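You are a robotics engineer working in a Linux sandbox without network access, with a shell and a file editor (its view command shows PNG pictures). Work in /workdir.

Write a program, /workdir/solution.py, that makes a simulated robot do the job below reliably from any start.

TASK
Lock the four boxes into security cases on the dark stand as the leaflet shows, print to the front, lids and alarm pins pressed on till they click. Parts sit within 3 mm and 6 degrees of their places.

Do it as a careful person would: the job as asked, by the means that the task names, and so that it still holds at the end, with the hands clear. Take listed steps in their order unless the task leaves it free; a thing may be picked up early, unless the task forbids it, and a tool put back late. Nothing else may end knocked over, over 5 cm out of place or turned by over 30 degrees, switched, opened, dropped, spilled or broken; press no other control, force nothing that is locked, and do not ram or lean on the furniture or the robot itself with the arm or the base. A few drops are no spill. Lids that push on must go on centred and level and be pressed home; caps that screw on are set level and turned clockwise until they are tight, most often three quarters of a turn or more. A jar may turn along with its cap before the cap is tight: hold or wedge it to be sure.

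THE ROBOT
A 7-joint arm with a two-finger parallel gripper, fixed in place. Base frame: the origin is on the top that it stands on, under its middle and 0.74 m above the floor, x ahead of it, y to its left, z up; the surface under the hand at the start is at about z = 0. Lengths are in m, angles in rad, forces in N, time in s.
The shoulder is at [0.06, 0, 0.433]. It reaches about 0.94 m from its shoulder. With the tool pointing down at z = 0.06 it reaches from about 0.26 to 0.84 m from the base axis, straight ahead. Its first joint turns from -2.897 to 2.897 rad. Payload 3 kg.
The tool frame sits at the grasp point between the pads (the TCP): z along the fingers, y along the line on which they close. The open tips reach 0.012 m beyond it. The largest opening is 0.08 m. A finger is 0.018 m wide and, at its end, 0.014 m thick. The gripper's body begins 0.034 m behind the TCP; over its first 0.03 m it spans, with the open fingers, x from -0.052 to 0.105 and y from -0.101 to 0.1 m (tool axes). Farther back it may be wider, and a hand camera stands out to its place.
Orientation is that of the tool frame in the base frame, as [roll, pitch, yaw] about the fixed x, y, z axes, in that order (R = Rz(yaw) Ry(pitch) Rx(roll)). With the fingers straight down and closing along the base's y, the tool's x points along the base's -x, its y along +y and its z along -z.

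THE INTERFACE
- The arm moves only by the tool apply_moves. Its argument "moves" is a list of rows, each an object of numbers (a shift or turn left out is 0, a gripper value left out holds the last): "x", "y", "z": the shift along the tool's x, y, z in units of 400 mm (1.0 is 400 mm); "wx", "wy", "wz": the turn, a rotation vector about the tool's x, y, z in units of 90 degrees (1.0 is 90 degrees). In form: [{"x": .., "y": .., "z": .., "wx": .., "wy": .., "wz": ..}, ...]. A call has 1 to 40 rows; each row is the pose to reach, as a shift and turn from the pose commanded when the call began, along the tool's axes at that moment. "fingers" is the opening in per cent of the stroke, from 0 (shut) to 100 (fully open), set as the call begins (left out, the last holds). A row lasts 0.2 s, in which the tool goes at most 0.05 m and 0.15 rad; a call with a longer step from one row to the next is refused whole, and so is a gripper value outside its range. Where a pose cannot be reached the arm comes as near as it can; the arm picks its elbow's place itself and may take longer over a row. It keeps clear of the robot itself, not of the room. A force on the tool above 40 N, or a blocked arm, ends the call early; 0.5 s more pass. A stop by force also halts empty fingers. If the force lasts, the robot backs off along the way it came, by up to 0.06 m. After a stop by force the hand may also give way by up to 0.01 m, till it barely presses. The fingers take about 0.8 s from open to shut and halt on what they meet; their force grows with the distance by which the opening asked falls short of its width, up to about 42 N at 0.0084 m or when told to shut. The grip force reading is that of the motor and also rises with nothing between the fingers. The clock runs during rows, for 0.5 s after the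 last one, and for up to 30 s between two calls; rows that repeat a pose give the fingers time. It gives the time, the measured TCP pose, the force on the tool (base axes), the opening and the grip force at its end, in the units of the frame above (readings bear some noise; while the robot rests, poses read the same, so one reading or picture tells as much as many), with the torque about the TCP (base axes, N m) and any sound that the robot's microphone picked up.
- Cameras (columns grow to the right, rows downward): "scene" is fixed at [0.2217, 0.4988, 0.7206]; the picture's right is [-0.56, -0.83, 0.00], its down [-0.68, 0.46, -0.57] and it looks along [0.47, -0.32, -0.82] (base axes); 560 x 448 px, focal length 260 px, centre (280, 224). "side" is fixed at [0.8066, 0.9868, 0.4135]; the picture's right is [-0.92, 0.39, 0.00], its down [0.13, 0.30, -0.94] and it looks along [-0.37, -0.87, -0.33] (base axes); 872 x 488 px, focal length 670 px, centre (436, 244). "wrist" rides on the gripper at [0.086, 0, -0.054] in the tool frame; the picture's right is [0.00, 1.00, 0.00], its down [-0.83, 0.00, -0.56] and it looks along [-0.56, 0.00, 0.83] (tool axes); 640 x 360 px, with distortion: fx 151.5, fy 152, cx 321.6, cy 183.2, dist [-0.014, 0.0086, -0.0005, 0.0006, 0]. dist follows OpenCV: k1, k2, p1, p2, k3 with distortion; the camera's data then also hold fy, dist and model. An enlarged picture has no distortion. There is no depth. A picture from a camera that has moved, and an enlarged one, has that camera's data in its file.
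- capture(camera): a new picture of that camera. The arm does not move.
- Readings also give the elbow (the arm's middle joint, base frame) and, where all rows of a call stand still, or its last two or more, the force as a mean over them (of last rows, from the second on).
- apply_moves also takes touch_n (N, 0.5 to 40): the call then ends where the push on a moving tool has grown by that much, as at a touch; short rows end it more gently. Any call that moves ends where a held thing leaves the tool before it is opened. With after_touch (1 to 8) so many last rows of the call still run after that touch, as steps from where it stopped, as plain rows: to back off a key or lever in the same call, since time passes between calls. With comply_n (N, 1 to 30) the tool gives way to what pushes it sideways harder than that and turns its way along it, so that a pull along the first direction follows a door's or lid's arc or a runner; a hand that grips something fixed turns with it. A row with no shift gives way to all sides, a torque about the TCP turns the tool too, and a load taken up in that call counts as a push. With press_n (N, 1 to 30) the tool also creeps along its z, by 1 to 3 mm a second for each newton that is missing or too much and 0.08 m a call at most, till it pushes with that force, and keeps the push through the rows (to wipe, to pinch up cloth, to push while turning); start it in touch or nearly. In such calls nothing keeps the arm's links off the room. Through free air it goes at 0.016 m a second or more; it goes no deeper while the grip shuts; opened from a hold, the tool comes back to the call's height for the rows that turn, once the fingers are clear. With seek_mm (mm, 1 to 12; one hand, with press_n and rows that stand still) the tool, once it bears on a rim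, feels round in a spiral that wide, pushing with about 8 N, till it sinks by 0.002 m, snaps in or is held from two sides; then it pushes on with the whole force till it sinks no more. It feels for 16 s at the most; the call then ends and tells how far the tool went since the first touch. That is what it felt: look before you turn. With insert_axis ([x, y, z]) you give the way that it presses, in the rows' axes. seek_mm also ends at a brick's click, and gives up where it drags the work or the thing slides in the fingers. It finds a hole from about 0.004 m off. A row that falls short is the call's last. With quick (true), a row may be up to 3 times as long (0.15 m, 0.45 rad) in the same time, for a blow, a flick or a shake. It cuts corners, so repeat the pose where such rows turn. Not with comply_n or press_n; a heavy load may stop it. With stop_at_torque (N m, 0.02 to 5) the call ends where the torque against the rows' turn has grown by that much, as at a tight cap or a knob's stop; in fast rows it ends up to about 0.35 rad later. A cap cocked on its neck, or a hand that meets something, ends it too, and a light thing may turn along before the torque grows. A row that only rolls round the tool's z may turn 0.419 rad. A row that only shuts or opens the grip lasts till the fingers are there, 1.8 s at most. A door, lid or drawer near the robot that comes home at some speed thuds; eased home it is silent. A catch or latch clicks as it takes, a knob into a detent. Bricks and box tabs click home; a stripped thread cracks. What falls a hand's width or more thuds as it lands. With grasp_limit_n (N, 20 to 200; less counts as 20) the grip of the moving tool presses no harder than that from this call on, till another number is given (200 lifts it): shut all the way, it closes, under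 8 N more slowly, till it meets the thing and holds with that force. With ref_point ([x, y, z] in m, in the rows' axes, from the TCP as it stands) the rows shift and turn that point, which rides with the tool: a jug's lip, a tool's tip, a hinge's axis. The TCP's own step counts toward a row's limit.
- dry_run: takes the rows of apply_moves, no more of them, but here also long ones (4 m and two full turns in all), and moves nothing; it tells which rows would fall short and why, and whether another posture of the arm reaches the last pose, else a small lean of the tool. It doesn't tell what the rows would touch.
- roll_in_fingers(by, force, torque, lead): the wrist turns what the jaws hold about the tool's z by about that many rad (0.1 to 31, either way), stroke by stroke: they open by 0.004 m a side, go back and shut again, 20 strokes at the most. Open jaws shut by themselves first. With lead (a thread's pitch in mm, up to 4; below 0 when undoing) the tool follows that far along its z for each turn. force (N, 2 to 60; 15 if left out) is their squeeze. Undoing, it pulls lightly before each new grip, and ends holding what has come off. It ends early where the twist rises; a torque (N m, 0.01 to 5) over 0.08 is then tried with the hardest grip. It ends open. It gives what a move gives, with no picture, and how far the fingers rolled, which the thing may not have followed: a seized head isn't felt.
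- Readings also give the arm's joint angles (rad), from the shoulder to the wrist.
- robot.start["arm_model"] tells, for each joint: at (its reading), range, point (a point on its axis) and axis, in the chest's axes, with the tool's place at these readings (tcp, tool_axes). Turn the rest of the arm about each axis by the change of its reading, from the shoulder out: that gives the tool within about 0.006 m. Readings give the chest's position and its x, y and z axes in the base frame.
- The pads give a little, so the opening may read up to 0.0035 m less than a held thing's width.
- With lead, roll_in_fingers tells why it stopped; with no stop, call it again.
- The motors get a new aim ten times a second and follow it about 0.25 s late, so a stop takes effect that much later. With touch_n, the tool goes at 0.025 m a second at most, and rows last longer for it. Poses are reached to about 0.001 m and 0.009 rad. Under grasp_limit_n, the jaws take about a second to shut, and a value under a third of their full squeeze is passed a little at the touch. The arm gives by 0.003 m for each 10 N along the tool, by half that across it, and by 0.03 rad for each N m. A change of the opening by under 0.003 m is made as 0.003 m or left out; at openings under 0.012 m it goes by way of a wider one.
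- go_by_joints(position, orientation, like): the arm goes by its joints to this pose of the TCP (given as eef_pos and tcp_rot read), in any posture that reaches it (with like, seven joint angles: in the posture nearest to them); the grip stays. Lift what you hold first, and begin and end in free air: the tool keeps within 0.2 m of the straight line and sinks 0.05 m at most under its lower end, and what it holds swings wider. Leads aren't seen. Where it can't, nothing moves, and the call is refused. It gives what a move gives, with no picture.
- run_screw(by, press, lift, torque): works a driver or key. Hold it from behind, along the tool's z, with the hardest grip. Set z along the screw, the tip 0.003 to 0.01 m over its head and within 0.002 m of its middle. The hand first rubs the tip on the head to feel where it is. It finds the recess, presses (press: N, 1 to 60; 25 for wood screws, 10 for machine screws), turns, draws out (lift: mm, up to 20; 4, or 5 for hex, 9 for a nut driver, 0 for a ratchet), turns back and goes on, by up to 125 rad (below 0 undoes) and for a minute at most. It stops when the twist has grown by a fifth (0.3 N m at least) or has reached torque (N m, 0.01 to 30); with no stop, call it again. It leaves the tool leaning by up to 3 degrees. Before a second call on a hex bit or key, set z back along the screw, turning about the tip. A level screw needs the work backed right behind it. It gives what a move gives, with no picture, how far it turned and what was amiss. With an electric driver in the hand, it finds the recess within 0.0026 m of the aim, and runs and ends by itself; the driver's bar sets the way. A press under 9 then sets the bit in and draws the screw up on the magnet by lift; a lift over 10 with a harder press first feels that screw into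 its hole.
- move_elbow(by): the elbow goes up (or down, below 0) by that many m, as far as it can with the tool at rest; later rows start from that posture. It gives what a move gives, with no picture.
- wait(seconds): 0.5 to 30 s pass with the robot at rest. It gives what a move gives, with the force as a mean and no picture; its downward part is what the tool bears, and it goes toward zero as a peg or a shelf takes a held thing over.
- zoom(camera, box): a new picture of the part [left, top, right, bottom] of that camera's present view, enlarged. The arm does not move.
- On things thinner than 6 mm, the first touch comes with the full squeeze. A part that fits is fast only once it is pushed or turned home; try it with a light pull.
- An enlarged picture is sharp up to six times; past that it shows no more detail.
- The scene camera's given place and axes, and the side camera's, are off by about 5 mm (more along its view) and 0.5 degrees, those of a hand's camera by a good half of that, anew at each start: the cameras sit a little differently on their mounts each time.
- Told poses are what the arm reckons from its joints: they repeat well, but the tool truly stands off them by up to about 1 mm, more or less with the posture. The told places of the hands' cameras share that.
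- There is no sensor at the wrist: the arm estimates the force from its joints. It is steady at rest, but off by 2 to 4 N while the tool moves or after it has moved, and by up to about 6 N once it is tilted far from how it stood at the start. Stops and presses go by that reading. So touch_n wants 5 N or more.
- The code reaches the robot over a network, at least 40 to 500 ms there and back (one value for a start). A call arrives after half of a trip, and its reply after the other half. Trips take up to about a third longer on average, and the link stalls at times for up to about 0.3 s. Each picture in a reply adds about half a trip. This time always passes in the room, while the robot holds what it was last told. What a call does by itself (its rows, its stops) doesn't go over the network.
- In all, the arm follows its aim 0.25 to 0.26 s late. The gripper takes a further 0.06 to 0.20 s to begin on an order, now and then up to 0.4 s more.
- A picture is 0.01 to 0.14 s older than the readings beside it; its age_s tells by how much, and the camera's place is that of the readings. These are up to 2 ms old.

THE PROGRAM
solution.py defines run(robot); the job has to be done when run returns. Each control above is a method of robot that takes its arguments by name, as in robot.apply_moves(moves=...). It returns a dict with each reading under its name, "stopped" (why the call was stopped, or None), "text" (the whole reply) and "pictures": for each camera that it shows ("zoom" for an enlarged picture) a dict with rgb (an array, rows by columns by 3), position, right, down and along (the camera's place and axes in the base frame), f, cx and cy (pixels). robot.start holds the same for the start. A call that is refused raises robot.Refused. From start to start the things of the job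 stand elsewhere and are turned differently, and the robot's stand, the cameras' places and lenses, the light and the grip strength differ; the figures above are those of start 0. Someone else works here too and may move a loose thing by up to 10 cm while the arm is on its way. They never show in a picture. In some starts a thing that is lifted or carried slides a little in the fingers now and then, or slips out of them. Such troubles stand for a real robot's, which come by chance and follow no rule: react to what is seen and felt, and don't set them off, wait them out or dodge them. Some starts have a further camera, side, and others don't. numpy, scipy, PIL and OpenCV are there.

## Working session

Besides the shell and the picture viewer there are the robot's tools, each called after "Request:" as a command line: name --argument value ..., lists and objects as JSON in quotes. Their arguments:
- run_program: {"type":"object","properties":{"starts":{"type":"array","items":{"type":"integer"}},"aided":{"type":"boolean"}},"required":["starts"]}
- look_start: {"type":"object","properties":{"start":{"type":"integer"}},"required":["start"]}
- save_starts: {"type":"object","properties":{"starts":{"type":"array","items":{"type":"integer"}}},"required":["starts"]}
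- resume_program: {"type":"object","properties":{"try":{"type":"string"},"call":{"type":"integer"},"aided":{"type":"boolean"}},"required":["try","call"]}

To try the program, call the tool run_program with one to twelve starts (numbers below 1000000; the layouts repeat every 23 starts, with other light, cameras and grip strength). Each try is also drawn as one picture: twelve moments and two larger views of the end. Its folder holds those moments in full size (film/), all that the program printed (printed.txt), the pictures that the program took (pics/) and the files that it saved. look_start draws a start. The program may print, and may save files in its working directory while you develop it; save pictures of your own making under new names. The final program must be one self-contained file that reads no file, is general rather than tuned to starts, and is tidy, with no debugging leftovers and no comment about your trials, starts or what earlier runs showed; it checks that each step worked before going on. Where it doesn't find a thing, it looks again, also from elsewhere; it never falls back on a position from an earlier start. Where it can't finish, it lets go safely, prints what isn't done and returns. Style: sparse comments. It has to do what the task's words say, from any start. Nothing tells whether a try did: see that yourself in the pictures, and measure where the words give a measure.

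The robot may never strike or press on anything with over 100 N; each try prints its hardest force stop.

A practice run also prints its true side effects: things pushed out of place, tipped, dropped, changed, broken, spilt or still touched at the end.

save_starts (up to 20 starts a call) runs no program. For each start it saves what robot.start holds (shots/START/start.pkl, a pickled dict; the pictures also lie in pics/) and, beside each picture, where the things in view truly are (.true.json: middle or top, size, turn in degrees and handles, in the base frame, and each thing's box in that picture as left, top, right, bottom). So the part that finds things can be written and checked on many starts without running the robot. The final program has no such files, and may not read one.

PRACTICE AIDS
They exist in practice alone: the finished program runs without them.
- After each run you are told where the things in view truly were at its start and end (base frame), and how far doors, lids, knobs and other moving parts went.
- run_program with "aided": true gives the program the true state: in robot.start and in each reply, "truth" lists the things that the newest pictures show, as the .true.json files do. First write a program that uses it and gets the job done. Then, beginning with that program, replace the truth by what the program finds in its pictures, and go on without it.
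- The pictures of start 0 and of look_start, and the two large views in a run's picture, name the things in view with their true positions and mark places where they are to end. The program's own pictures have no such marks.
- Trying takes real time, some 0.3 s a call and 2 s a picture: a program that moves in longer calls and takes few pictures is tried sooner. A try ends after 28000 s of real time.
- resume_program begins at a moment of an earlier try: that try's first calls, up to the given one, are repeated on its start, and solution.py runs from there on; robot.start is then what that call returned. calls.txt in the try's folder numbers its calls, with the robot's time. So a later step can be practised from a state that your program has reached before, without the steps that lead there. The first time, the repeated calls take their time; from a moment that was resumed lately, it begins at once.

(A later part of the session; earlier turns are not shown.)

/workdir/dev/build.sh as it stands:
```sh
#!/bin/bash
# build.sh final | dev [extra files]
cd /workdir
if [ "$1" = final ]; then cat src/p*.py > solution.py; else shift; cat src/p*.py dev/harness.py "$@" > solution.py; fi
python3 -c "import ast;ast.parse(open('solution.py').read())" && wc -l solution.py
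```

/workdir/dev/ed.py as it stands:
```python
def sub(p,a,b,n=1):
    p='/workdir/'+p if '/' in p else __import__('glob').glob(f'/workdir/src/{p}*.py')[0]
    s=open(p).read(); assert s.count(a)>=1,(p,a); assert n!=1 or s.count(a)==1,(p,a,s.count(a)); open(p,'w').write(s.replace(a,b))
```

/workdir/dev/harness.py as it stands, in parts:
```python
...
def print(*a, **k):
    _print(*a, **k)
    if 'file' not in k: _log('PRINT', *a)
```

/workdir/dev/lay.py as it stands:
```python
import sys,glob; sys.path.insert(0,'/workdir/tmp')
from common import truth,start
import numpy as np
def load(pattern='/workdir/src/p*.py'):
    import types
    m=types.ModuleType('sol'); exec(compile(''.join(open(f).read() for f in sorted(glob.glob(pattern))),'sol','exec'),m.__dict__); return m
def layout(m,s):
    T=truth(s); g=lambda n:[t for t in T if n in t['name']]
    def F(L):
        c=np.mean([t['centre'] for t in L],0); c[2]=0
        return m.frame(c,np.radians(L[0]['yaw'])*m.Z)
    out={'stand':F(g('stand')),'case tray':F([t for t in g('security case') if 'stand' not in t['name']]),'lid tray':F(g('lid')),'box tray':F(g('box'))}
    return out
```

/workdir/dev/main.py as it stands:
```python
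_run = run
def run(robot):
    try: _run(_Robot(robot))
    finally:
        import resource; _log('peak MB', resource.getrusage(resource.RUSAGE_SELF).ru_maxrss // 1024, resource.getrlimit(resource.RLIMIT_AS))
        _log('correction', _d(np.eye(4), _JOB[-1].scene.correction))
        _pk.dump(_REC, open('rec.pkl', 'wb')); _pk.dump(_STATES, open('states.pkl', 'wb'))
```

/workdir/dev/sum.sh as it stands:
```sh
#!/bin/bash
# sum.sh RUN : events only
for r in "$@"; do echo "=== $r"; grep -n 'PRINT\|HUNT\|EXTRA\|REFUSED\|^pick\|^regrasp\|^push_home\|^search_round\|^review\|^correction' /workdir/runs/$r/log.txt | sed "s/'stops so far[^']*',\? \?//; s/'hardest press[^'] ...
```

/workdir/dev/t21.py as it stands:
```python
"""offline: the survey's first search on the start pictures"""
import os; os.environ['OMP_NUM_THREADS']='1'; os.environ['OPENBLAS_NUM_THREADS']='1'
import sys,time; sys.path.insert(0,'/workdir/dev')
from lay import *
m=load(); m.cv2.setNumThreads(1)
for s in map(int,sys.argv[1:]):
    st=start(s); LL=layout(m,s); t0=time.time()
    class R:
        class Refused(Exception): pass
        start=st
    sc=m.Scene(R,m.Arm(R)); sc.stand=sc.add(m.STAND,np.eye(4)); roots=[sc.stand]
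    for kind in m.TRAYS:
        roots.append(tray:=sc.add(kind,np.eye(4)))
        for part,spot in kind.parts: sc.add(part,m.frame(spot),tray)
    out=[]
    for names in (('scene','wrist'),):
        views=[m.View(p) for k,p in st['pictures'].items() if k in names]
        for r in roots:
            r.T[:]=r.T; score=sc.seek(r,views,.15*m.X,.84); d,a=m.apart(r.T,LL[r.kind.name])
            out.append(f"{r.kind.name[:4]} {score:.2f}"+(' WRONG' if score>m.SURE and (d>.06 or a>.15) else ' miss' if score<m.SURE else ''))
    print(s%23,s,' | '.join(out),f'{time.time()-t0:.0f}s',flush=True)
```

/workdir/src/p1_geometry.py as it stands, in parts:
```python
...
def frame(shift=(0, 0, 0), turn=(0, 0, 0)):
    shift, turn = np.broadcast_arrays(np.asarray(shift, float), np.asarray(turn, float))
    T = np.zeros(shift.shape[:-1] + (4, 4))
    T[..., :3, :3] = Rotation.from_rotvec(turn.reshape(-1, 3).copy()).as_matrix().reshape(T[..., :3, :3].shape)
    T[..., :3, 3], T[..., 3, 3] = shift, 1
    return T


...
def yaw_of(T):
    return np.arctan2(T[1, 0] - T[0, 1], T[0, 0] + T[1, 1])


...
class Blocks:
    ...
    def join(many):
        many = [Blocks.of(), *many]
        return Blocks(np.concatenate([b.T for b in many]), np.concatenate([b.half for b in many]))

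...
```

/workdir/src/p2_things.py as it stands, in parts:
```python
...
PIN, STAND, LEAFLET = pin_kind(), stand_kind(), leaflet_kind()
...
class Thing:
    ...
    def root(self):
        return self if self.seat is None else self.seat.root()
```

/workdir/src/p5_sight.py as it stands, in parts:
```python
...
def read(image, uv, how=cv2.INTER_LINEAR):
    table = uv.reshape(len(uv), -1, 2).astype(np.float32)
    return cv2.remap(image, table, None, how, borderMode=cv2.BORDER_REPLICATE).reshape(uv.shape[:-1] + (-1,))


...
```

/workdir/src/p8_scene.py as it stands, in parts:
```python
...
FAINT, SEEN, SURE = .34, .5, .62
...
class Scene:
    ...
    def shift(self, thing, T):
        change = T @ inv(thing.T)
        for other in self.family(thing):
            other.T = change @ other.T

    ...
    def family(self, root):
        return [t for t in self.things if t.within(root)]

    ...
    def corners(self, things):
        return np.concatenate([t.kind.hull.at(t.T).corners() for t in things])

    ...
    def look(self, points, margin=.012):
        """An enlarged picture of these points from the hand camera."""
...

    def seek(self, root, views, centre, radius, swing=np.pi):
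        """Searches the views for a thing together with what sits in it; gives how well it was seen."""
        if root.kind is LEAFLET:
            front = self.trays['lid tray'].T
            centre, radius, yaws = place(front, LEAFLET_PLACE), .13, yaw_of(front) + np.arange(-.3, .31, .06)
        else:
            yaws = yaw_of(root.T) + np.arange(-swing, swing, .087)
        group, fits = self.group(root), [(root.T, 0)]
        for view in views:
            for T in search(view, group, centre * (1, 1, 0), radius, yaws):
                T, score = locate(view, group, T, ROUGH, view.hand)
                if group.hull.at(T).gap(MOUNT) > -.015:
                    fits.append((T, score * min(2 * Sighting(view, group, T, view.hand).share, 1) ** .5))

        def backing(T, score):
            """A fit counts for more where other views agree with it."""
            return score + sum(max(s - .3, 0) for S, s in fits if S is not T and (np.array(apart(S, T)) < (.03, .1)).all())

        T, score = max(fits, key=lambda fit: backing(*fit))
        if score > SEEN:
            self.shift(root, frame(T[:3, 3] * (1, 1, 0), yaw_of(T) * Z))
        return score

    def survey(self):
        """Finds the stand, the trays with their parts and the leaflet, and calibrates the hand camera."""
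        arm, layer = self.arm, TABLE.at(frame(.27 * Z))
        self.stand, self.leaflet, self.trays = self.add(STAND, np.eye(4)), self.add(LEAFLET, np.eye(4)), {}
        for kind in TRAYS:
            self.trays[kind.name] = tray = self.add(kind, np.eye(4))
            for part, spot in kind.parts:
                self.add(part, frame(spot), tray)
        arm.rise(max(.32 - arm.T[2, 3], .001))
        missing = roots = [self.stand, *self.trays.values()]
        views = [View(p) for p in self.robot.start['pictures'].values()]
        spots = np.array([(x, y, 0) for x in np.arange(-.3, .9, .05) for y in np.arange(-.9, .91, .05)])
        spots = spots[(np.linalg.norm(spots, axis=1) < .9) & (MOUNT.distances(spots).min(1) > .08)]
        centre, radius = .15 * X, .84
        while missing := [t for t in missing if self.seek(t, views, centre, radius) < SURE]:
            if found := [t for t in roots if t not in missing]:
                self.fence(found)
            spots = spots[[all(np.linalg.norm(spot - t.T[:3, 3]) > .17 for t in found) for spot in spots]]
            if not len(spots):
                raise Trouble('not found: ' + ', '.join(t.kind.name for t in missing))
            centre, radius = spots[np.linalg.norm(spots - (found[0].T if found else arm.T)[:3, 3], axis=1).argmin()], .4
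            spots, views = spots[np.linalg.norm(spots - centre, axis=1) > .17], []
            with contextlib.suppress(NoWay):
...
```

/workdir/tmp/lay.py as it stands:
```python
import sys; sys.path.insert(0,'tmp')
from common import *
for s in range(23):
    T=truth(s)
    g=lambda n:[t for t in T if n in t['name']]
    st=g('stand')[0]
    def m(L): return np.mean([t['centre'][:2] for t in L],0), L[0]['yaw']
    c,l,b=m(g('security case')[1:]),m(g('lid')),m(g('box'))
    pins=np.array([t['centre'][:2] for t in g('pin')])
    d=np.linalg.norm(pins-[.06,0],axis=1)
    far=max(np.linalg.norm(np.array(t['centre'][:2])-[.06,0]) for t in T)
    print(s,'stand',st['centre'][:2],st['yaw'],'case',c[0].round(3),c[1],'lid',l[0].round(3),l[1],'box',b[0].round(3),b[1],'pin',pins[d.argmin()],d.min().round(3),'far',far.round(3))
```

```bash
cd /workdir/dev; sed -i "s/(('scene','wrist'),)/(('scene','wrist','side'),)/" t21.py; ls ../shots | tr '\n' ' '; (python3 t21.py 86 $(seq 1000 1019) > /tmp/h1.txt 2>&1 & python3 t21.py $(seq 1020 1040) > /tmp/h2.txt 2>&1; wait); cat /tmp/h1.txt /tmp/h2.txt
```

```text
0 1 10 1000 1001 1002 1003 1004 1005 1006 1007 1008 1009 1010 1011 1012 1013 1014 1015 1016 1017 1018 1019 1020 1021 1022 1023 1024 1025 1026 1027 1028 1029 1030 1031 1032 1033 1034 1035 1036 1037 1038 1039 1040 1041 1042 1043 1044 1045 1046 1047 1048 1049 1050 1051 1052 1053 1054 1055 1056 1057 1058 1059 11 12 13 14 15 16 17 18 19 2 20 21 22 3 4 5 6 63 7 8 86 9 17 86 stan 0.86 | box  0.67 | case 0.60 miss | lid  0.63 27s
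11 1000 stan 0.55 miss | box  0.60 miss | case 0.66 | lid  0.52 miss 26s
12 1001 stan 0.79 | box  0.59 miss | case 0.37 miss | lid  0.65 25s
13 1002 stan 0.89 | box  0.51 miss | case 0.41 miss | lid  0.53 miss 24s
14 1003 stan 0.76 | box  0.60 miss | case 0.64 | lid  0.65 24s
15 1004 stan 0.81 | box  0.62 | case 0.61 miss | lid  0.63 24s
16 1005 stan 0.79 | box  0.39 miss | case 0.45 miss | lid  0.48 miss 24s
17 1006 stan 0.91 | box  0.66 | case 0.63 | lid  0.59 miss 24s
18 1007 stan 0.82 | box  0.44 miss | case 0.35 miss | lid  0.40 miss 23s
19 1008 stan 0.85 | box  0.59 miss | case 0.42 miss | lid  0.50 miss 23s
20 1009 stan 0.79 | box  0.56 miss | case 0.47 miss | lid  0.59 miss 24s
21 1010 stan 0.81 | box  0.58 miss | case 0.66 | lid  0.70 22s
22 1011 stan 0.70 | box  0.63 | case 0.35 miss | lid  0.48 miss 24s
0 1012 stan 0.87 | box  0.62 | case 0.56 miss | lid  0.53 miss 25s
1 1013 stan 0.84 | box  0.68 | case 0.42 miss | lid  0.61 miss 25s
2 1014 stan 0.81 | box  0.60 miss | case 0.42 miss | lid  0.47 miss 25s
3 1015 stan 0.85 | box  0.53 miss | case 0.51 miss | lid  0.43 miss 25s
4 1016 stan 0.91 | box  0.67 | case 0.59 miss | lid  0.55 miss 24s
5 1017 stan 0.85 | box  0.64 | case 0.68 | lid  0.68 24s
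6 1018 stan 0.78 | box  0.55 miss | case 0.30 miss | lid  0.47 miss 23s
7 1019 stan 0.83 | box  0.57 miss | case 0.61 miss | lid  0.64 22s
8 1020 stan 0.86 | box  0.63 | case 0.50 miss | lid  0.61 miss 27s
9 1021 stan 0.78 | box  0.63 | case 0.35 miss | lid  0.50 miss 25s
10 1022 stan 0.86 | box  0.55 miss | case 0.48 miss | lid  0.49 miss 24s
11 1023 stan 0.82 | box  0.66 | case 0.50 miss | lid  0.66 24s
12 1024 stan 0.80 | box  0.56 miss | case 0.43 miss | lid  0.41 miss 24s
13 1025 stan 0.75 | box  0.41 miss | case 0.42 miss | lid  0.44 miss 24s
14 1026 stan 0.92 | box  0.68 | case 0.68 | lid  0.68 25s
15 1027 stan 0.80 | box  0.58 miss | case 0.59 miss | lid  0.69 24s
16 1028 stan 0.83 | box  0.41 miss | case 0.47 miss | lid  0.44 miss 24s
17 1029 stan 0.75 | box  0.50 miss | case 0.60 miss | lid  0.61 miss 23s
18 1030 stan 0.79 | box  0.52 miss | case 0.39 miss | lid  0.40 miss 23s
19 1031 stan 0.86 | box  0.61 miss | case 0.52 miss | lid  0.48 miss 21s
20 1032 stan 0.81 | box  0.58 miss | case 0.53 miss | lid  0.59 miss 23s
21 1033 stan 0.88 | box  0.62 | case 0.69 | lid  0.71 25s
22 1034 stan 0.82 | box  0.61 miss | case 0.45 miss | lid  0.60 miss 25s
0 1035 stan 0.87 | box  0.62 miss | case 0.41 miss | lid  0.46 miss 25s
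1 1036 stan 0.81 | box  0.60 miss | case 0.55 miss | lid  0.66 25s
2 1037 stan 0.79 | box  0.60 miss | case 0.37 miss | lid  0.58 miss 26s
3 1038 stan 0.84 | box  0.64 | case 0.46 miss | lid  0.53 miss 23s
4 1039 stan 0.77 | box  0.56 miss | case 0.65 | lid  0.61 miss 23s
5 1040 stan 0.84 | box  0.59 miss | case 0.60 miss | lid  0.68 22s
```

```bash
cd /workdir; python3 - <<'E'
import glob,re
for f in sorted(glob.glob('runs/0[12][2-9]*/log.txt')):
    L=open(f).read().split('\n')
    try: a=L.index('review '); b=next(i for i in range(a,len(L)) if L[i].startswith('== adv'))
    except Exception: continue
    best={}
    for l in L[a:b]:
        m=re.match(r'  see\[(\d+)\] (stand|box tray|case tray|lid tray|leaflet) ([-\d.]+)',l)
        if m: best.setdefault(m[2],{}).setdefault(m[1],[]).append(float(m[3]))
    t=re.findall(r' t(\d+) ','\n'.join(L[:b]))
    print(f[5:-8],' | '.join(k[:4]+' '+' '.join(f'{max(s):.2f}/{(sorted(s)+[0])[-3] if len(s)>1 else 0:.2f}' for s in v.values()) for k,v in best.items()),t[-1:] )
E
```

```text
012_start10 stan 0.86/0.00 | leaf 0.86/0.53 | box  0.66/0.34 | case 0.71/0.18 | lid  0.64/0.10 ['47']
012_start12 stan 0.89/0.32 | leaf 0.85/0.51 | box  0.74/0.40 | case 0.73/0.20 | lid  0.68/0.12 ['49']
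012_start13 stan 0.91/0.00 | leaf 0.31/0.29 0.28/0.27 0.94/0.66 | box  0.76/0.31 | case 0.74/0.16 | lid  0.76/0.17 ['52']
012_start14 stan 0.93/0.00 | leaf 0.94/0.66 | box  0.77/0.31 | case 0.79/0.23 | lid  0.74/0.19 ['39']
012_start16 stan 0.87/0.00 | leaf 0.86/0.65 | box  0.69/0.30 | case 0.72/0.21 | lid  0.66/0.13 ['35']
012_start9 stan 0.85/0.00 | leaf 0.27/0.22 0.27/0.21 0.79/0.52 | box  0.73/0.35 | case 0.74/0.22 | lid  0.74/0.15 ['58']
015_start23 stan 0.90/0.00 | leaf 0.88/0.78 | box  0.69/0.31 | case 0.75/0.21 | lid  0.68/0.15 ['32']
015_start25 stan 0.86/0.00 | leaf 0.93/0.66 | box  0.72/0.00 | case 0.76/0.23 | lid  0.68/0.16 ['40']
015_start26 stan 0.92/0.26 | leaf 0.97/0.58 | box  0.76/0.19 | case 0.78/0.24 | lid  0.81/0.21 ['31']
015_start27 stan 0.92/0.00 | leaf 0.31/0.28 0.30/0.30 0.95/0.85 | box  0.75/0.40 | case 0.75/0.00 | lid  0.75/0.19 ['45']
015_start30 stan 0.92/0.00 | leaf 0.38/0.35 0.36/0.35 0.87/0.85 | box  0.75/0.32 | case 0.77/0.18 | lid  0.78/0.00 ['46']
015_start38 stan 0.89/0.00 | leaf 0.39/0.34 0.36/0.32 0.80/0.52 | box  0.74/0.00 | case 0.74/0.18 | lid  0.75/0.24 ['40']
015_start40 stan 0.93/0.00 | leaf 0.95/0.69 | box  0.77/0.00 | case 0.81/0.24 | lid  0.75/0.19 ['34']
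015_start43 stan 0.92/0.00 | leaf 0.98/0.76 | box  0.77/0.34 | case 0.81/0.00 | lid  0.76/0.18 ['33']
016_start38 stan 0.89/0.00 | leaf 0.38/0.35 0.28/0.26 0.80/0.54 | box  0.74/0.00 | case 0.74/0.20 | lid  0.76/0.24 ['37']
016_start40 stan 0.93/0.00 | leaf 0.96/0.65 | box  0.77/0.29 | case 0.81/0.24 | lid  0.75/0.19 ['33']
017_start24 stan 0.93/0.00 | leaf 0.32/0.27 0.32/0.27 0.85/0.49 | box  0.78/0.31 | case 0.76/0.00 | lid  0.80/0.20 ['43']
017_start42 stan 0.93/0.00 | leaf 0.92/0.53 | box  0.76/0.33 | case 0.77/0.25 | lid  0.77/0.13 ['36']
018_start47 stan 0.87/0.00 | leaf 0.36/0.34 0.39/0.36 0.84/0.47 | box  0.74/0.34 | case 0.73/0.18 | lid  0.77/0.24 ['43']
018_start51 stan 0.88/0.00 | leaf 0.40/0.37 0.38/0.33 0.83/0.58 | box  0.73/0.43 | case 0.73/0.15 | lid  0.77/0.21 ['47']
018_start52 stan 0.93/0.00 | leaf 0.95/0.55 | box  0.75/0.35 | case 0.80/0.24 | lid  0.78/0.20 ['35']
018_start54 stan 0.92/0.00 | leaf 0.31/0.15 0.31/0.27 0.82/0.74 | box  0.75/0.40 | case 0.80/0.27 | lid  0.75/0.23 ['46']
018_start57 stan 0.92/0.00 | leaf 0.37/0.34 0.37/0.32 0.95/0.69 | box  0.76/0.30 | case 0.76/0.00 | lid  0.78/0.19 ['44']
018_start61 stan 0.90/0.00 | leaf 0.41/0.39 0.41/0.31 0.82/0.81 | box  0.75/0.27 | case 0.76/0.00 | lid  0.78/0.18 ['42']
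018_start64 stan 0.93/0.00 | leaf 0.41/0.38 0.36/0.31 0.89/0.86 | box  0.80/0.41 | case 0.82/0.25 | lid  0.75/0.25 ['46']
018_start67 stan 0.90/0.34 | leaf 0.92/0.62 | box  0.75/0.29 | case 0.74/0.21 | lid  0.70/0.24 ['36']
018_start68 stan 0.93/0.00 | leaf 0.43/0.28 0.45/0.27 0.89/0.85 | box  0.78/0.39 | case 0.77/0.00 | lid  0.81/0.18 ['48']
027_start1052 stan 0.93/0.00 | leaf 0.91/0.65 | box  0.78/0.35 | case 0.78/0.22 | lid  0.74/0.18 ['43']
027_start32 stan 0.90/0.00 | leaf 0.31/0.30 0.30/0.30 0.96/0.81 | box  0.75/0.35 | case 0.77/0.24 | lid  0.77/0.17 ['62']
027_start55 stan 0.87/0.00 | leaf 0.27/0.24 0.31/0.22 0.78/0.44 | box  0.80/0.36 | case 0.77/0.24 | lid  0.79/0.19 ['58']
027_start63 stan 0.90/0.00 | leaf 0.87/0.53 | box  0.74/0.37 | case 0.75/0.23 | lid  0.69/0.18 ['40']
029_start101 stan 0.78/0.00 | leaf 0.23/0.22 0.22/0.22 0.84/0.33 | box  0.69/0.29 | case 0.68/0.21 | lid  0.66/0.15 ['66']
029_start73 stan 0.83/0.00 | leaf 0.30/0.26 0.29/0.19 0.85/0.39 | box  0.70/0.37 | case 0.69/0.15 | lid  0.68/0.14 ['58']
029_start78 stan 0.88/0.00 | leaf 0.28/0.27 0.29/0.23 0.94/0.41 | box  0.76/0.35 | case 0.77/0.25 | lid  0.75/0.18 ['47']
029_start82 stan 0.94/0.26 | leaf 0.81/0.60 | box  0.79/0.36 | case 0.77/0.26 | lid  0.81/0.20 ['39']
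029_start86 stan 0.93/0.00 | leaf 0.96/0.58 | box  0.34/0.22 0.41/0.30 0.35/0.29 0.44/0.22 0.26/0.13 0.29/0.16 | case 0.79/0.00 | lid  0.79/0.18 ['50']
029_start87 stan 0.89/0.00 | leaf 0.57/0.47 0.60/0.49 | box  0.75/0.31 | case 0.81/0.23 | lid  0.75/0.15 ['42']
```

```bash
cd /workdir/dev; python3 - <<'E'
from ed import sub
sub('p8','''    def seek(self, root, views, centre, radius, swing=np.pi):''','''    def seek(self, root, views, centre, radius, swing=np.pi, least=SEEN):''')
sub('p8','''        T, score = max(fits, key=lambda fit: backing(*fit))
        if score > SEEN:
            self.shift(root, frame(T[:3, 3] * (1, 1, 0), yaw_of(T) * Z))
        return score
''','''        T, score = max(fits, key=lambda fit: backing(*fit))
        # The leaflet's four straight sides fit by chance more easily than the other things' edges.
        score -= .2 * (root.kind is LEAFLET)
        if score > least:
            self.shift(root, frame(T[:3, 3] * (1, 1, 0), yaw_of(T) * Z))
        return score

    def spot(self, root, views, centre, radius):
        """Whether the views show a thing anywhere; a faint find is looked at again, enlarged."""
        score = self.seek(root, views, centre, radius, least=FAINT)
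        if FAINT < score < SURE:
            return self.seek(root, [self.look(self.corners(self.family(root)), .04)], root.T[:3, 3], .04) > SEEN
        return score >= SURE
''')
sub('p8','''        while missing := [t for t in missing if self.seek(t, views, centre, radius) < SURE]:''','''        while missing := [t for t in missing if not self.spot(t, views, centre, radius)]:''')
E
cd ..; dev/build.sh dev dev/main.py
```

```text
1977 solution.py
```

Request:
run_program --starts '[86,69,70,71,76,83,90,96,109,113]'

```text
start 86: the program ran to its end; ended at 1048 s after 435 calls; force stops 0; side effects: none; picture: runs/032_start86/film.png
truly, at the start (base frame, m): security case stand middle [0.207, 0.476, 0.013], turned -88.0 degrees; tall security case middle [0.288, 0.819, 0.055], turned -86.0 degrees; face serum box middle [0.325, 0.245, 0.049], turned -90.0 degrees; tall security case middle [0.297, 0.694, 0.055], turned -86.0 degrees; face serum box middle [0.325, 0.145, 0.049], turned -90.0 degrees; wide security case middle [0.208, 0.813, 0.039], turned -86.0 degrees; whitening strips box middle [0.245, 0.245, 0.033], turned -90.0 degrees; wide security case middle [0.217, 0.688, 0.039], turned -86.0 degrees; whitening strips box middle [0.245, 0.145, 0.033], turned -90.0 degrees; short case lid middle [0.414, 0.512, 0.016], turned -87.0 degrees; alarm pin middle [0.18, 0.12, 0.03], turned -90.0 degrees; short case lid middle [0.42, 0.387, 0.016], turned -87.0 degrees; alarm pin middle [0.18, 0.17, 0.03], turned -90.0 degrees; long case lid middle [0.334, 0.508, 0.016], turned -87.0 degrees; alarm pin middle [0.18, 0.22, 0.03], turned -90.0 degrees; long case lid middle [0.341, 0.383, 0.016], turned -87.0 degrees
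truly, at the end (base frame, m): security case stand middle [0.207, 0.476, 0.013], turned -88.0 degrees; tall security case middle [0.245, 0.536, 0.059], turned -87.0 degrees; face serum box middle [0.248, 0.424, 0.057], turned -88.0 degrees; tall security case middle [0.25, 0.412, 0.059], turned -88.0 degrees; face serum box middle [0.243, 0.548, 0.057], turned -87.0 degrees; wide security case middle [0.166, 0.534, 0.043], turned -88.0 degrees; whitening strips box middle [0.17, 0.419, 0.041], turned -88.0 degrees; wide security case middle [0.17, 0.408, 0.043], turned -89.0 degrees; whitening strips box middle [0.165, 0.545, 0.041], turned -88.0 degrees; short case lid middle [0.25, 0.412, 0.114], turned -88.0 degrees; alarm pin middle [0.251, 0.387, 0.117], turned -48.0 degrees; short case lid middle [0.245, 0.536, 0.114], turned -87.0 degrees; alarm pin middle [0.246, 0.511, 0.117], turned -28.0 degrees; long case lid middle [0.166, 0.534, 0.082], turned -88.0 degrees; alarm pin middle [0.167, 0.493, 0.084], turned 33.0 degrees; long case lid middle [0.17, 0.408, 0.082], turned -89.0 degrees
the part slipped out of the fingers
the part slipped out of the fingers
All four boxes are locked in their cases.

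start 69: the program ran to its end; ended at 541 s after 281 calls; force stops 0; side effects: none; picture: runs/032_start69/film.png
truly, at the start (base frame, m): security case stand middle [0.472, 0.194, 0.013], turned -148.0 degrees; tall security case middle [0.784, 0.374, 0.055], turned -135.0 degrees; face serum box middle [0.403, -0.057, 0.049], turned -135.0 degrees; tall security case middle [0.696, 0.286, 0.055], turned -135.0 degrees; face serum box middle [0.332, -0.127, 0.049], turned -135.0 degrees; wide security case middle [0.728, 0.43, 0.039], turned -135.0 degrees; whitening strips box middle [0.346, 0.0, 0.033], turned -135.0 degrees; wide security case middle [0.639, 0.342, 0.039], turned -135.0 degrees; whitening strips box middle [0.276, -0.071, 0.033], turned -135.0 degrees; short case lid middle [0.692, 0.077, 0.016], turned -138.0 degrees; alarm pin middle [0.212, -0.042, 0.03], turned -135.0 degrees; short case lid middle [0.6, -0.007, 0.016], turned -138.0 degrees; alarm pin middle [0.247, -0.007, 0.03], turned -135.0 degrees; long case lid middle [0.638, 0.136, 0.016], turned -138.0 degrees; alarm pin middle [0.283, 0.028, 0.03], turned -135.0 degrees; long case lid middle [0.546, 0.052, 0.016], turned -138.0 degrees
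truly, at the end (base frame, m): security case stand middle [0.472, 0.194, 0.013], turned -148.0 degrees; tall security case middle [0.544, 0.191, 0.059], turned -148.0 degrees; face serum box middle [0.449, 0.132, 0.057], turned -148.0 degrees; tall security case middle [0.438, 0.125, 0.059], turned -148.0 degrees; face serum box middle [0.554, 0.197, 0.057], turned -148.0 degrees; wide security case middle [0.501, 0.26, 0.043], turned -148.0 degrees; whitening strips box middle [0.405, 0.199, 0.041], turned -148.0 degrees; wide security case middle [0.395, 0.193, 0.043], turned -148.0 degrees; whitening strips box middle [0.511, 0.266, 0.041], turned -148.0 degrees; short case lid middle [0.438, 0.125, 0.114], turned -148.0 degrees; alarm pin middle [0.523, 0.178, 0.117], turned -107.0 degrees; short case lid middle [0.544, 0.191, 0.114], turned -148.0 degrees; alarm pin middle [0.417, 0.112, 0.117], turned -128.0 degrees; long case lid middle [0.395, 0.193, 0.082], turned -148.0 degrees; alarm pin middle [0.466, 0.238, 0.084], turned -68.0 degrees; long case lid middle [0.501, 0.26, 0.082], turned -148.0 degrees
All four boxes are locked in their cases.

start 70: the program ran to its end; ended at 795 s after 355 calls; force stops 0; side effects: none; picture: runs/032_start70/film.png
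truly, at the start (base frame, m): security case stand middle [0.429, -0.199, 0.013], turned 178.0 degrees; tall security case middle [0.769, -0.29, 0.055], turned 180.0 degrees; face serum box middle [0.198, -0.323, 0.049], turned -178.0 degrees; tall security case middle [0.644, -0.29, 0.055], turned 180.0 degrees; face serum box middle [0.098, -0.327, 0.049], turned -178.0 degrees; wide security case middle [0.769, -0.21, 0.039], turned 180.0 degrees; whitening strips box middle [0.195, -0.243, 0.033], turned -178.0 degrees; wide security case middle [0.644, -0.21, 0.039], turned 180.0 degrees; whitening strips box middle [0.095, -0.247, 0.033], turned -178.0 degrees; short case lid middle [0.48, -0.436, 0.016], turned 179.0 degrees; alarm pin middle [0.068, -0.183, 0.03], turned -178.0 degrees; short case lid middle [0.355, -0.433, 0.016], turned 179.0 degrees; alarm pin middle [0.118, -0.181, 0.03], turned -178.0 degrees; long case lid middle [0.482, -0.356, 0.016], turned 179.0 degrees; alarm pin middle [0.168, -0.179, 0.03], turned -178.0 degrees; long case lid middle [0.357, -0.353, 0.016], turned 179.0 degrees
truly, at the end (base frame, m): security case stand middle [0.429, -0.199, 0.013], turned 178.0 degrees; tall security case middle [0.362, -0.237, 0.059], turned 179.0 degrees; face serum box middle [0.498, -0.242, 0.057], turned 179.0 degrees; tall security case middle [0.487, -0.241, 0.059], turned 179.0 degrees; face serum box middle [0.372, -0.237, 0.057], turned 178.0 degrees; wide security case middle [0.49, -0.161, 0.043], turned 178.0 degrees; whitening strips box middle [0.375, -0.157, 0.041], turned 177.0 degrees; wide security case middle [0.364, -0.157, 0.043], turned 178.0 degrees; whitening strips box middle [0.502, -0.161, 0.041], turned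 178.0 degrees; short case lid middle [0.362, -0.237, 0.114], turned 179.0 degrees; alarm pin middle [0.462, -0.24, 0.117], turned -141.0 degrees; short case lid middle [0.487, -0.241, 0.114], turned 179.0 degrees; alarm pin middle [0.337, -0.236, 0.117], turned -161.0 degrees; long case lid middle [0.364, -0.157, 0.082], turned 178.0 degrees; alarm pin middle [0.323, -0.155, 0.084], turned -82.0 degrees; long case lid middle [0.49, -0.161, 0.082], turned 178.0 degrees
the part slipped out of the fingers
the part slipped out of the fingers
All four boxes are locked in their cases.

start 71: the program ran to its end; ended at 716 s after 363 calls; force stops 1, the hardest at 40 N; side effects: none; picture: runs/032_start71/film.png
truly, at the start (base frame, m): security case stand middle [0.406, -0.212, 0.013], turned -170.0 degrees; tall security case middle [0.773, -0.277, 0.055], turned -174.0 degrees; face serum box middle [0.195, -0.325, 0.049], turned -180.0 degrees; tall security case middle [0.648, -0.29, 0.055], turned -174.0 degrees; face serum box middle [0.095, -0.325, 0.049], turned -180.0 degrees; wide security case middle [0.764, -0.198, 0.039], turned -174.0 degrees; whitening strips box middle [0.195, -0.245, 0.033], turned -180.0 degrees; wide security case middle [0.64, -0.21, 0.039], turned -174.0 degrees; whitening strips box middle [0.095, -0.245, 0.033], turned -180.0 degrees; short case lid middle [0.472, -0.435, 0.016], turned -180.0 degrees; alarm pin middle [0.07, -0.18, 0.03], turned 180.0 degrees; short case lid middle [0.347, -0.436, 0.016], turned -180.0 degrees; alarm pin middle [0.12, -0.18, 0.03], turned -180.0 degrees; long case lid middle [0.472, -0.355, 0.016], turned -180.0 degrees; alarm pin middle [0.17, -0.18, 0.03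], turned -180.0 degrees; long case lid middle [0.347, -0.356, 0.016], turned -180.0 degrees
truly, at the end (base frame, m): security case stand middle [0.406, -0.212, 0.013], turned -170.0 degrees; tall security case middle [0.473, -0.241, 0.059], turned -170.0 degrees; face serum box middle [0.485, -0.238, 0.057], turned -170.0 degrees; tall security case middle [0.349, -0.264, 0.059], turned -169.0 degrees; face serum box middle [0.359, -0.263, 0.057], turned -170.0 degrees; wide security case middle [0.457, -0.162, 0.043], turned -170.0 degrees; whitening strips box middle [0.346, -0.183, 0.041], turned -170.0 degrees; wide security case middle [0.335, -0.185, 0.043], turned -169.0 degrees; whitening strips box middle [0.467, -0.161, 0.041], turned -170.0 degrees; short case lid middle [0.349, -0.264, 0.114], turned -170.0 degrees; alarm pin middle [0.325, -0.268, 0.117], turned -149.0 degrees; short case lid middle [0.473, -0.241, 0.114], turned -169.0 degrees; alarm pin middle [0.448, -0.246, 0.117], turned -129.0 degrees; long case lid middle [0.335, -0.185, 0.082], turned -170.0 degrees; alarm pin middle [0.417, -0.169, 0.084], turned -90.0 degrees; long case lid middle [0.457, -0.162, 0.082], turned -170.0 degrees
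the pin is not where it was
the pin is not where it was
the pin is not where it was
the pin is not where it was
All four boxes are locked in their cases.

start 76: the program ran to its end; ended at 570 s after 289 calls; force stops 0; side effects: none; picture: runs/032_start76/film.png
truly, at the start (base frame, m): security case stand middle [0.231, 0.478, 0.013], turned -86.0 degrees; tall security case middle [0.293, 0.816, 0.055], turned -95.0 degrees; face serum box middle [0.325, 0.255, 0.049], turned -87.0 degrees; tall security case middle [0.282, 0.691, 0.055], turned -95.0 degrees; face serum box middle [0.329, 0.155, 0.049], turned -87.0 degrees; wide security case middle [0.213, 0.823, 0.039], turned -95.0 degrees; whitening strips box middle [0.245, 0.251, 0.033], turned -87.0 degrees; wide security case middle [0.202, 0.698, 0.039], turned -95.0 degrees; whitening strips box middle [0.25, 0.151, 0.033], turned -87.0 degrees; short case lid middle [0.445, 0.529, 0.016], turned -90.0 degrees; alarm pin middle [0.186, 0.123, 0.03], turned -87.0 degrees; short case lid middle [0.445, 0.404, 0.016], turned -90.0 degrees; alarm pin middle [0.183, 0.173, 0.03], turned -87.0 degrees; long case lid middle [0.365, 0.529, 0.016], turned -90.0 degrees; alarm pin middle [0.181, 0.223, 0.03], turned -87.0 degrees; long case lid middle [0.365, 0.404, 0.016], turned -90.0 degrees
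truly, at the end (base frame, m): security case stand middle [0.231, 0.478, 0.013], turned -86.0 degrees; tall security case middle [0.268, 0.54, 0.059], turned -86.0 degrees; face serum box middle [0.274, 0.425, 0.057], turned -84.0 degrees; tall security case middle [0.275, 0.415, 0.059], turned -86.0 degrees; face serum box middle [0.266, 0.551, 0.057], turned -86.0 degrees; wide security case middle [0.188, 0.534, 0.043], turned -86.0 degrees; whitening strips box middle [0.195, 0.42, 0.041], turned -86.0 degrees; wide security case middle [0.195, 0.408, 0.043], turned -86.0 degrees; whitening strips box middle [0.186, 0.545, 0.041], turned -86.0 degrees; short case lid middle [0.268, 0.54, 0.114], turned -86.0 degrees; alarm pin middle [0.277, 0.39, 0.117], turned -47.0 degrees; short case lid middle [0.275, 0.415, 0.114], turned -86.0 degrees; alarm pin middle [0.27, 0.515, 0.117], turned -26.0 degrees; long case lid middle [0.195, 0.408, 0.082], turned -86.0 degrees; alarm pin middle [0.191, 0.493, 0.084], turned 13.0 degrees; long case lid middle [0.188, 0.534, 0.082], turned -86.0 degrees
All four boxes are locked in their cases.

start 83: the program ran to its end; ended at 542 s after 276 calls; force stops 0; side effects: none; picture: runs/032_start83/film.png
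truly, at the start (base frame, m): security case stand middle [0.195, 0.458, 0.013], turned -93.0 degrees; tall security case middle [0.29, 0.819, 0.055], turned -90.0 degrees; face serum box middle [0.325, 0.245, 0.049], turned -90.0 degrees; tall security case middle [0.29, 0.694, 0.055], turned -90.0 degrees; face serum box middle [0.325, 0.145, 0.049], turned -90.0 degrees; wide security case middle [0.21, 0.819, 0.039], turned -90.0 degrees; whitening strips box middle [0.245, 0.245, 0.033], turned -90.0 degrees; wide security case middle [0.21, 0.694, 0.039], turned -90.0 degrees; whitening strips box middle [0.245, 0.145, 0.033], turned -90.0 degrees; short case lid middle [0.429, 0.519, 0.016], turned -100.0 degrees; alarm pin middle [0.18, 0.12, 0.03], turned -90.0 degrees; short case lid middle [0.407, 0.396, 0.016], turned -100.0 degrees; alarm pin middle [0.18, 0.17, 0.03], turned -90.0 degrees; long case lid middle [0.35, 0.533, 0.016], turned -100.0 degrees; alarm pin middle [0.18, 0.22, 0.03], turned -90.0 degrees; long case lid middle [0.328, 0.41, 0.016], turned -100.0 degrees
truly, at the end (base frame, m): security case stand middle [0.195, 0.458, 0.013], turned -93.0 degrees; tall security case middle [0.239, 0.515, 0.059], turned -93.0 degrees; face serum box middle [0.233, 0.403, 0.057], turned -93.0 degrees; tall security case middle [0.233, 0.391, 0.059], turned -93.0 degrees; face serum box middle [0.239, 0.526, 0.057], turned -93.0 degrees; wide security case middle [0.159, 0.519, 0.043], turned -93.0 degrees; whitening strips box middle [0.153, 0.406, 0.041], turned -94.0 degrees; wide security case middle [0.152, 0.395, 0.043], turned -93.0 degrees; whitening strips box middle [0.158, 0.531, 0.041], turned -93.0 degrees; short case lid middle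 [0.233, 0.391, 0.114], turned -93.0 degrees; alarm pin middle [0.231, 0.366, 0.117], turned -33.0 degrees; short case lid middle [0.239, 0.515, 0.114], turned -93.0 degrees; alarm pin middle [0.238, 0.49, 0.117], turned -53.0 degrees; long case lid middle [0.152, 0.395, 0.082], turned -93.0 degrees; alarm pin middle [0.157, 0.478, 0.084], turned 7.0 degrees; long case lid middle [0.159, 0.519, 0.082], turned -93.0 degrees
All four boxes are locked in their cases.

start 90: the program ran to its end; ended at 536 s after 281 calls; force stops 0; side effects: none; picture: runs/032_start90/film.png
truly, at the start (base frame, m): security case stand middle [0.222, 0.475, 0.013], turned -88.0 degrees; tall security case middle [0.29, 0.819, 0.055], turned -90.0 degrees; face serum box middle [0.318, 0.253, 0.049], turned -86.0 degrees; tall security case middle [0.29, 0.694, 0.055], turned -90.0 degrees; face serum box middle [0.326, 0.153, 0.049], turned -86.0 degrees; wide security case middle [0.21, 0.819, 0.039], turned -90.0 degrees; whitening strips box middle [0.239, 0.247, 0.033], turned -86.0 degrees; wide security case middle [0.21, 0.694, 0.039], turned -90.0 degrees; whitening strips box middle [0.246, 0.147, 0.033], turned -86.0 degrees; short case lid middle [0.435, 0.547, 0.016], turned -93.0 degrees; alarm pin middle [0.183, 0.117, 0.03], turned -86.0 degrees; short case lid middle [0.429, 0.422, 0.016], turned -93.0 degrees; alarm pin middle [0.18, 0.167, 0.03], turned -86.0 degrees; long case lid middle [0.355, 0.551, 0.016], turned -93.0 degrees; alarm pin middle [0.176, 0.217, 0.03], turned -86.0 degrees; long case lid middle [0.349, 0.426, 0.016], turned -93.0 degrees
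truly, at the end (base frame, m): security case stand middle [0.222, 0.475, 0.013], turned -88.0 degrees; tall security case middle [0.259, 0.536, 0.059], turned -89.0 degrees; face serum box middle [0.263, 0.423, 0.057], turned -88.0 degrees; tall security case middle [0.264, 0.411, 0.059], turned -88.0 degrees; face serum box middle [0.258, 0.549, 0.057], turned -89.0 degrees; wide security case middle [0.18, 0.533, 0.043], turned -88.0 degrees; whitening strips box middle [0.183, 0.419, 0.041], turned -89.0 degrees; wide security case middle [0.183, 0.408, 0.043], turned -88.0 degrees; whitening strips box middle [0.179, 0.544, 0.041], turned -88.0 degrees; short case lid middle [0.259, 0.536, 0.114], turned -89.0 degrees; alarm pin middle [0.264, 0.386, 0.117], turned -48.0 degrees; short case lid middle [0.264, 0.411, 0.114], turned -88.0 degrees; alarm pin middle [0.26, 0.511, 0.117], turned -29.0 degrees; long case lid middle [0.183, 0.408, 0.082], turned -88.0 degrees; alarm pin middle [0.182, 0.492, 0.084], turned 32.0 degrees; long case lid middle [0.18, 0.533, 0.082], turned -88.0 degrees
All four boxes are locked in their cases.

start 96: the program ran to its end; ended at 543 s after 282 calls; force stops 0; side effects: none; picture: runs/032_start96/film.png
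truly, at the start (base frame, m): security case stand middle [0.185, 0.459, 0.013], turned -94.0 degrees; tall security case middle [0.29, 0.819, 0.055], turned -90.0 degrees; face serum box middle [0.325, 0.245, 0.049], turned -90.0 degrees; tall security case middle [0.29, 0.694, 0.055], turned -90.0 degrees; face serum box middle [0.325, 0.145, 0.049], turned -90.0 degrees; wide security case middle [0.21, 0.819, 0.039], turned -90.0 degrees; whitening strips box middle [0.245, 0.245, 0.033], turned -90.0 degrees; wide security case middle [0.21, 0.694, 0.039], turned -90.0 degrees; whitening strips box middle [0.245, 0.145, 0.033], turned -90.0 degrees; short case lid middle [0.43, 0.534, 0.016], turned -98.0 degrees; alarm pin middle [0.18, 0.12, 0.03], turned -90.0 degrees; short case lid middle [0.412, 0.411, 0.016], turned -98.0 degrees; alarm pin middle [0.18, 0.17, 0.03], turned -90.0 degrees; long case lid middle [0.351, 0.546, 0.016], turned -98.0 degrees; alarm pin middle [0.18, 0.22, 0.03], turned -90.0 degrees; long case lid middle [0.333, 0.422, 0.016], turned -98.0 degrees
truly, at the end (base frame, m): security case stand middle [0.185, 0.459, 0.013], turned -94.0 degrees; tall security case middle [0.229, 0.516, 0.059], turned -94.0 degrees; face serum box middle [0.222, 0.403, 0.057], turned -94.0 degrees; tall security case middle [0.222, 0.391, 0.059], turned -94.0 degrees; face serum box middle [0.23, 0.527, 0.057], turned -94.0 degrees; wide security case middle [0.149, 0.521, 0.043], turned -94.0 degrees; whitening strips box middle [0.142, 0.408, 0.041], turned -94.0 degrees; wide security case middle [0.141, 0.396, 0.043], turned -94.0 degrees; whitening strips box middle [0.149, 0.533, 0.041], turned -96.0 degrees; short case lid middle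 [0.222, 0.391, 0.114], turned -94.0 degrees; alarm pin middle [0.22, 0.366, 0.117], turned -33.0 degrees; short case lid middle [0.229, 0.516, 0.114], turned -94.0 degrees; alarm pin middle [0.227, 0.491, 0.117], turned -54.0 degrees; long case lid middle [0.149, 0.521, 0.082], turned -95.0 degrees; alarm pin middle [0.139, 0.355, 0.084], turned 5.0 degrees; long case lid middle [0.141, 0.396, 0.082], turned -94.0 degrees
All four boxes are locked in their cases.

start 109: the program ran to its end; ended at 562 s after 300 calls; force stops 0; side effects: none; picture: runs/032_start109/film.png
truly, at the start (base frame, m): security case stand middle [0.207, 0.476, 0.013], turned -88.0 degrees; tall security case middle [0.288, 0.819, 0.055], turned -86.0 degrees; face serum box middle [0.325, 0.245, 0.049], turned -90.0 degrees; tall security case middle [0.297, 0.694, 0.055], turned -86.0 degrees; face serum box middle [0.325, 0.145, 0.049], turned -90.0 degrees; wide security case middle [0.208, 0.813, 0.039], turned -86.0 degrees; whitening strips box middle [0.245, 0.245, 0.033], turned -90.0 degrees; wide security case middle [0.217, 0.688, 0.039], turned -86.0 degrees; whitening strips box middle [0.245, 0.145, 0.033], turned -90.0 degrees; short case lid middle [0.414, 0.512, 0.016], turned -87.0 degrees; alarm pin middle [0.18, 0.12, 0.03], turned -90.0 degrees; short case lid middle [0.42, 0.387, 0.016], turned -87.0 degrees; alarm pin middle [0.18, 0.17, 0.03], turned -90.0 degrees; long case lid middle [0.334, 0.508, 0.016], turned -87.0 degrees; alarm pin middle [0.18, 0.22, 0.03], turned -90.0 degrees; long case lid middle [0.341, 0.383, 0.016], turned -87.0 degrees
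truly, at the end (base frame, m): security case stand middle [0.207, 0.476, 0.013], turned -88.0 degrees; tall security case middle [0.245, 0.536, 0.059], turned -88.0 degrees; face serum box middle [0.249, 0.423, 0.057], turned -87.0 degrees; tall security case middle [0.25, 0.411, 0.059], turned -87.0 degrees; face serum box middle [0.243, 0.546, 0.057], turned -89.0 degrees; wide security case middle [0.166, 0.533, 0.043], turned -88.0 degrees; whitening strips box middle [0.169, 0.42, 0.041], turned -89.0 degrees; wide security case middle [0.169, 0.408, 0.043], turned -88.0 degrees; whitening strips box middle [0.164, 0.545, 0.041], turned -88.0 degrees; short case lid middle [0.25, 0.411, 0.114], turned -87.0 degrees; alarm pin middle [0.252, 0.386, 0.117], turned -47.0 degrees; short case lid middle [0.245, 0.536, 0.114], turned -88.0 degrees; alarm pin middle [0.246, 0.511, 0.117], turned -29.0 degrees; long case lid middle [0.169, 0.408, 0.082], turned -89.0 degrees; alarm pin middle [0.167, 0.492, 0.084], turned 12.0 degrees; long case lid middle [0.166, 0.533, 0.082], turned -88.0 degrees
All four boxes are locked in their cases.

start 113: the program ran to its end; ended at 570 s after 275 calls; force stops 0; side effects: none; picture: runs/032_start113/film.png
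truly, at the start (base frame, m): security case stand middle [0.222, 0.475, 0.013], turned -88.0 degrees; tall security case middle [0.29, 0.819, 0.055], turned -90.0 degrees; face serum box middle [0.318, 0.253, 0.049], turned -86.0 degrees; tall security case middle [0.29, 0.694, 0.055], turned -90.0 degrees; face serum box middle [0.326, 0.153, 0.049], turned -86.0 degrees; wide security case middle [0.21, 0.819, 0.039], turned -90.0 degrees; whitening strips box middle [0.239, 0.247, 0.033], turned -86.0 degrees; wide security case middle [0.21, 0.694, 0.039], turned -90.0 degrees; whitening strips box middle [0.246, 0.147, 0.033], turned -86.0 degrees; short case lid middle [0.435, 0.547, 0.016], turned -93.0 degrees; alarm pin middle [0.183, 0.117, 0.03], turned -86.0 degrees; short case lid middle [0.429, 0.422, 0.016], turned -93.0 degrees; alarm pin middle [0.18, 0.167, 0.03], turned -86.0 degrees; long case lid middle [0.355, 0.551, 0.016], turned -93.0 degrees; alarm pin middle [0.176, 0.217, 0.03], turned -86.0 degrees; long case lid middle [0.349, 0.426, 0.016], turned -93.0 degrees
truly, at the end (base frame, m): security case stand middle [0.222, 0.475, 0.013], turned -88.0 degrees; tall security case middle [0.259, 0.536, 0.059], turned -88.0 degrees; face serum box middle [0.262, 0.422, 0.057], turned -88.0 degrees; tall security case middle [0.263, 0.41, 0.059], turned -88.0 degrees; face serum box middle [0.258, 0.547, 0.057], turned -89.0 degrees; wide security case middle [0.18, 0.534, 0.043], turned -88.0 degrees; whitening strips box middle [0.183, 0.419, 0.041], turned -89.0 degrees; wide security case middle [0.183, 0.408, 0.043], turned -88.0 degrees; whitening strips box middle [0.18, 0.545, 0.041], turned -88.0 degrees; short case lid middle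 [0.259, 0.536, 0.114], turned -88.0 degrees; alarm pin middle [0.264, 0.385, 0.117], turned -48.0 degrees; short case lid middle [0.263, 0.41, 0.114], turned -88.0 degrees; alarm pin middle [0.26, 0.511, 0.117], turned -29.0 degrees; long case lid middle [0.183, 0.408, 0.082], turned -88.0 degrees; alarm pin middle [0.182, 0.493, 0.084], turned 32.0 degrees; long case lid middle [0.18, 0.534, 0.082], turned -88.0 degrees
All four boxes are locked in their cases.
```

```bash
cd /workdir; cp -r src bak/src_2200; N=90 dev/sum.sh 032_start71 032_start70 032_start86| grep -v '^[0-9]*:pick.*cost [0-9.]*$'; n=$(grep -n 'EXTRA.*force.*40\|above 40\|stopped in row.*blocked' runs/032_start71/log.txt | head -1 | cut -d: -f1); echo $n
```

```text
=== 032_start71
53:review 
117:pick wide lid cost 0.05 ASIDE up [0. 0. 1.] at [ 728. -206.   23.]
135:pick wide lid cost 0.15 ASIDE up [-0. -0.  1.] at [ 663. -213.   23.]
262:  #153 go_by_joints REFUSED it found no way there; nothing moved
263:  #154 go_by_joints REFUSED it found no way there; nothing moved
394:PRINT the pin is not where it was
398:review 
426:PRINT the pin is not where it was
430:review 
465:  #286 EXTRA stopped in row 5: the force on the tool passed its limit at 40 N (the readings are from after the stop); the commanded pose is now th
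489:  #304 EXTRA stopped in row 4: the force on the tool changed by as much as was asked; the commanded pose now lies on the row's line, as far along 
513:PRINT the pin is not where it was
517:review 
545:PRINT the pin is not where it was
549:review 
594:PRINT All four boxes are locked in their cases.
596:correction [ 1.4 -2.4  2.4 -2.3 -5.2  2.6]
=== 032_start70
56:review 
109:  #36 EXTRA stopped in row 4: the held thing left the tool; the commanded pose is now the measured one ['stopped in row 4: the held thing left the
111:PRINT the part slipped out of the fingers
115:search_round wide case [ 779. -211.    0.]
122:  HUNT [16, 17, 18] wide case 0.78 at [ 780. -210.   38.] up [-0.03 -0.02  1.  ] ceil 0.045 cpu 35
125:  HUNT [16, 17, 18, 19, 20] wide case 0.78 at [ 779. -211.   37.] up [ 0. -0.  1.] ceil 0.017 cpu 30
129:review 
187:pick wide lid cost 0.07 ASIDE up [ 0. -0.  1.] at [ 725. -215.   23.]
200:  #87 EXTRA stopped in row 6: the force on the tool changed by as much as was asked; the commanded pose now lies on the row's line, as far along a
206:pick wide lid cost 0.16 ASIDE up [-0.  0.  1.] at [ 786. -214.   21.]
236:  #114 EXTRA stopped in row 4: the held thing left the tool; the commanded pose is now the measured one ['stopped in row 4: the held thing left th
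238:PRINT the part slipped out of the fingers
242:search_round tall case [ 655. -290.    0.]
255:  HUNT [39, 40, 41] tall case 0.71 at [ 655. -290.   53.] up [0. 0. 1.] ceil 0.045 cpu 38
258:  HUNT [39, 40, 41, 42, 43] tall case 0.76 at [ 655. -290.   53.] up [ 0. -0.  1.] ceil 0.017 cpu 25
262:review 
595:PRINT All four boxes are locked in their cases.
597:correction [-0.1  0.7  1.6 -3.6  7.2  0.1]
=== 032_start86
53:review 
118:  #40 EXTRA the held thing left the tool; the commanded pose is now the measured one []
120:PRINT the part slipped out of the fingers
124:search_round wide case [182. 536.   0.]
137:  HUNT [17, 18, 19] wide case 0.69 at [243. 625.  39.] up [ 0.17 -0.98 -0.01] ceil 0.045 cpu 32
140:  HUNT [17, 18, 19, 20, 21] wide case 0.69 at [244. 625.  39.] up [ 0.17 -0.98 -0.02] ceil 0.030 cpu 28
144:review 
172:regrasp wide case direct inf
174:pick wide case cost 2.14 ASIDE up [1. 0. 0.] at [-22. 431.  41.]
192:regrasp wide case direct 2.8282150029676263
194:pick wide case cost 1.62 ASIDE up [0. 0. 1.] at [426. -34.   0.]
238:pick wide lid cost 0.13 ASIDE up [ 0. -0.  1.] at [220. 711.  23.]
256:pick wide lid cost 0.23 ASIDE up [ 0. -0.  1.] at [214. 770.  23.]
312:  #172 EXTRA stopped in row 3: the force on the tool changed by as much as was asked; the commanded pose now lies on the row's line, as far along 
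408:  #242 EXTRA the held thing left the tool; the commanded pose is now the measured one []
410:PRINT the part slipped out of the fingers
414:search_round wide lid [190. 671.   0.]
427:  HUNT [62, 63, 64] wide lid 0.79 at [121. 660.   5.] up [ 0.04  0.02 -1.  ] ceil 0.045 cpu 28
430:  HUNT [62, 63, 64, 65, 66] wide lid 0.80 at [120. 660.   7.] up [ 0.02 -0.08 -1.  ] ceil 0.015 cpu 20
434:review 
456:regrasp wide lid direct inf
458:pick wide lid cost 0.86 ASIDE up [ 0.  0. -1.] at [  7. 463.  14.]
471:  #276 EXTRA stopped in row 4: the force on the tool changed by as much as was asked; the commanded pose now lies on the row's line, as far along 
477:regrasp wide lid direct inf
479:pick wide lid cost 2.60 ASIDE up [1. 0. 0.] at [-21. 599.  41.]
495:regrasp wide lid direct 2.6441329872189385
497:pick wide lid cost 1.95 ASIDE up [0. 0. 1.] at [523.  52.   7.]
696:PRINT All four boxes are locked in their cases.
698:correction [ 1.3 -0.5 -1.9 -4.8 -3.6 -2.1]
465
```

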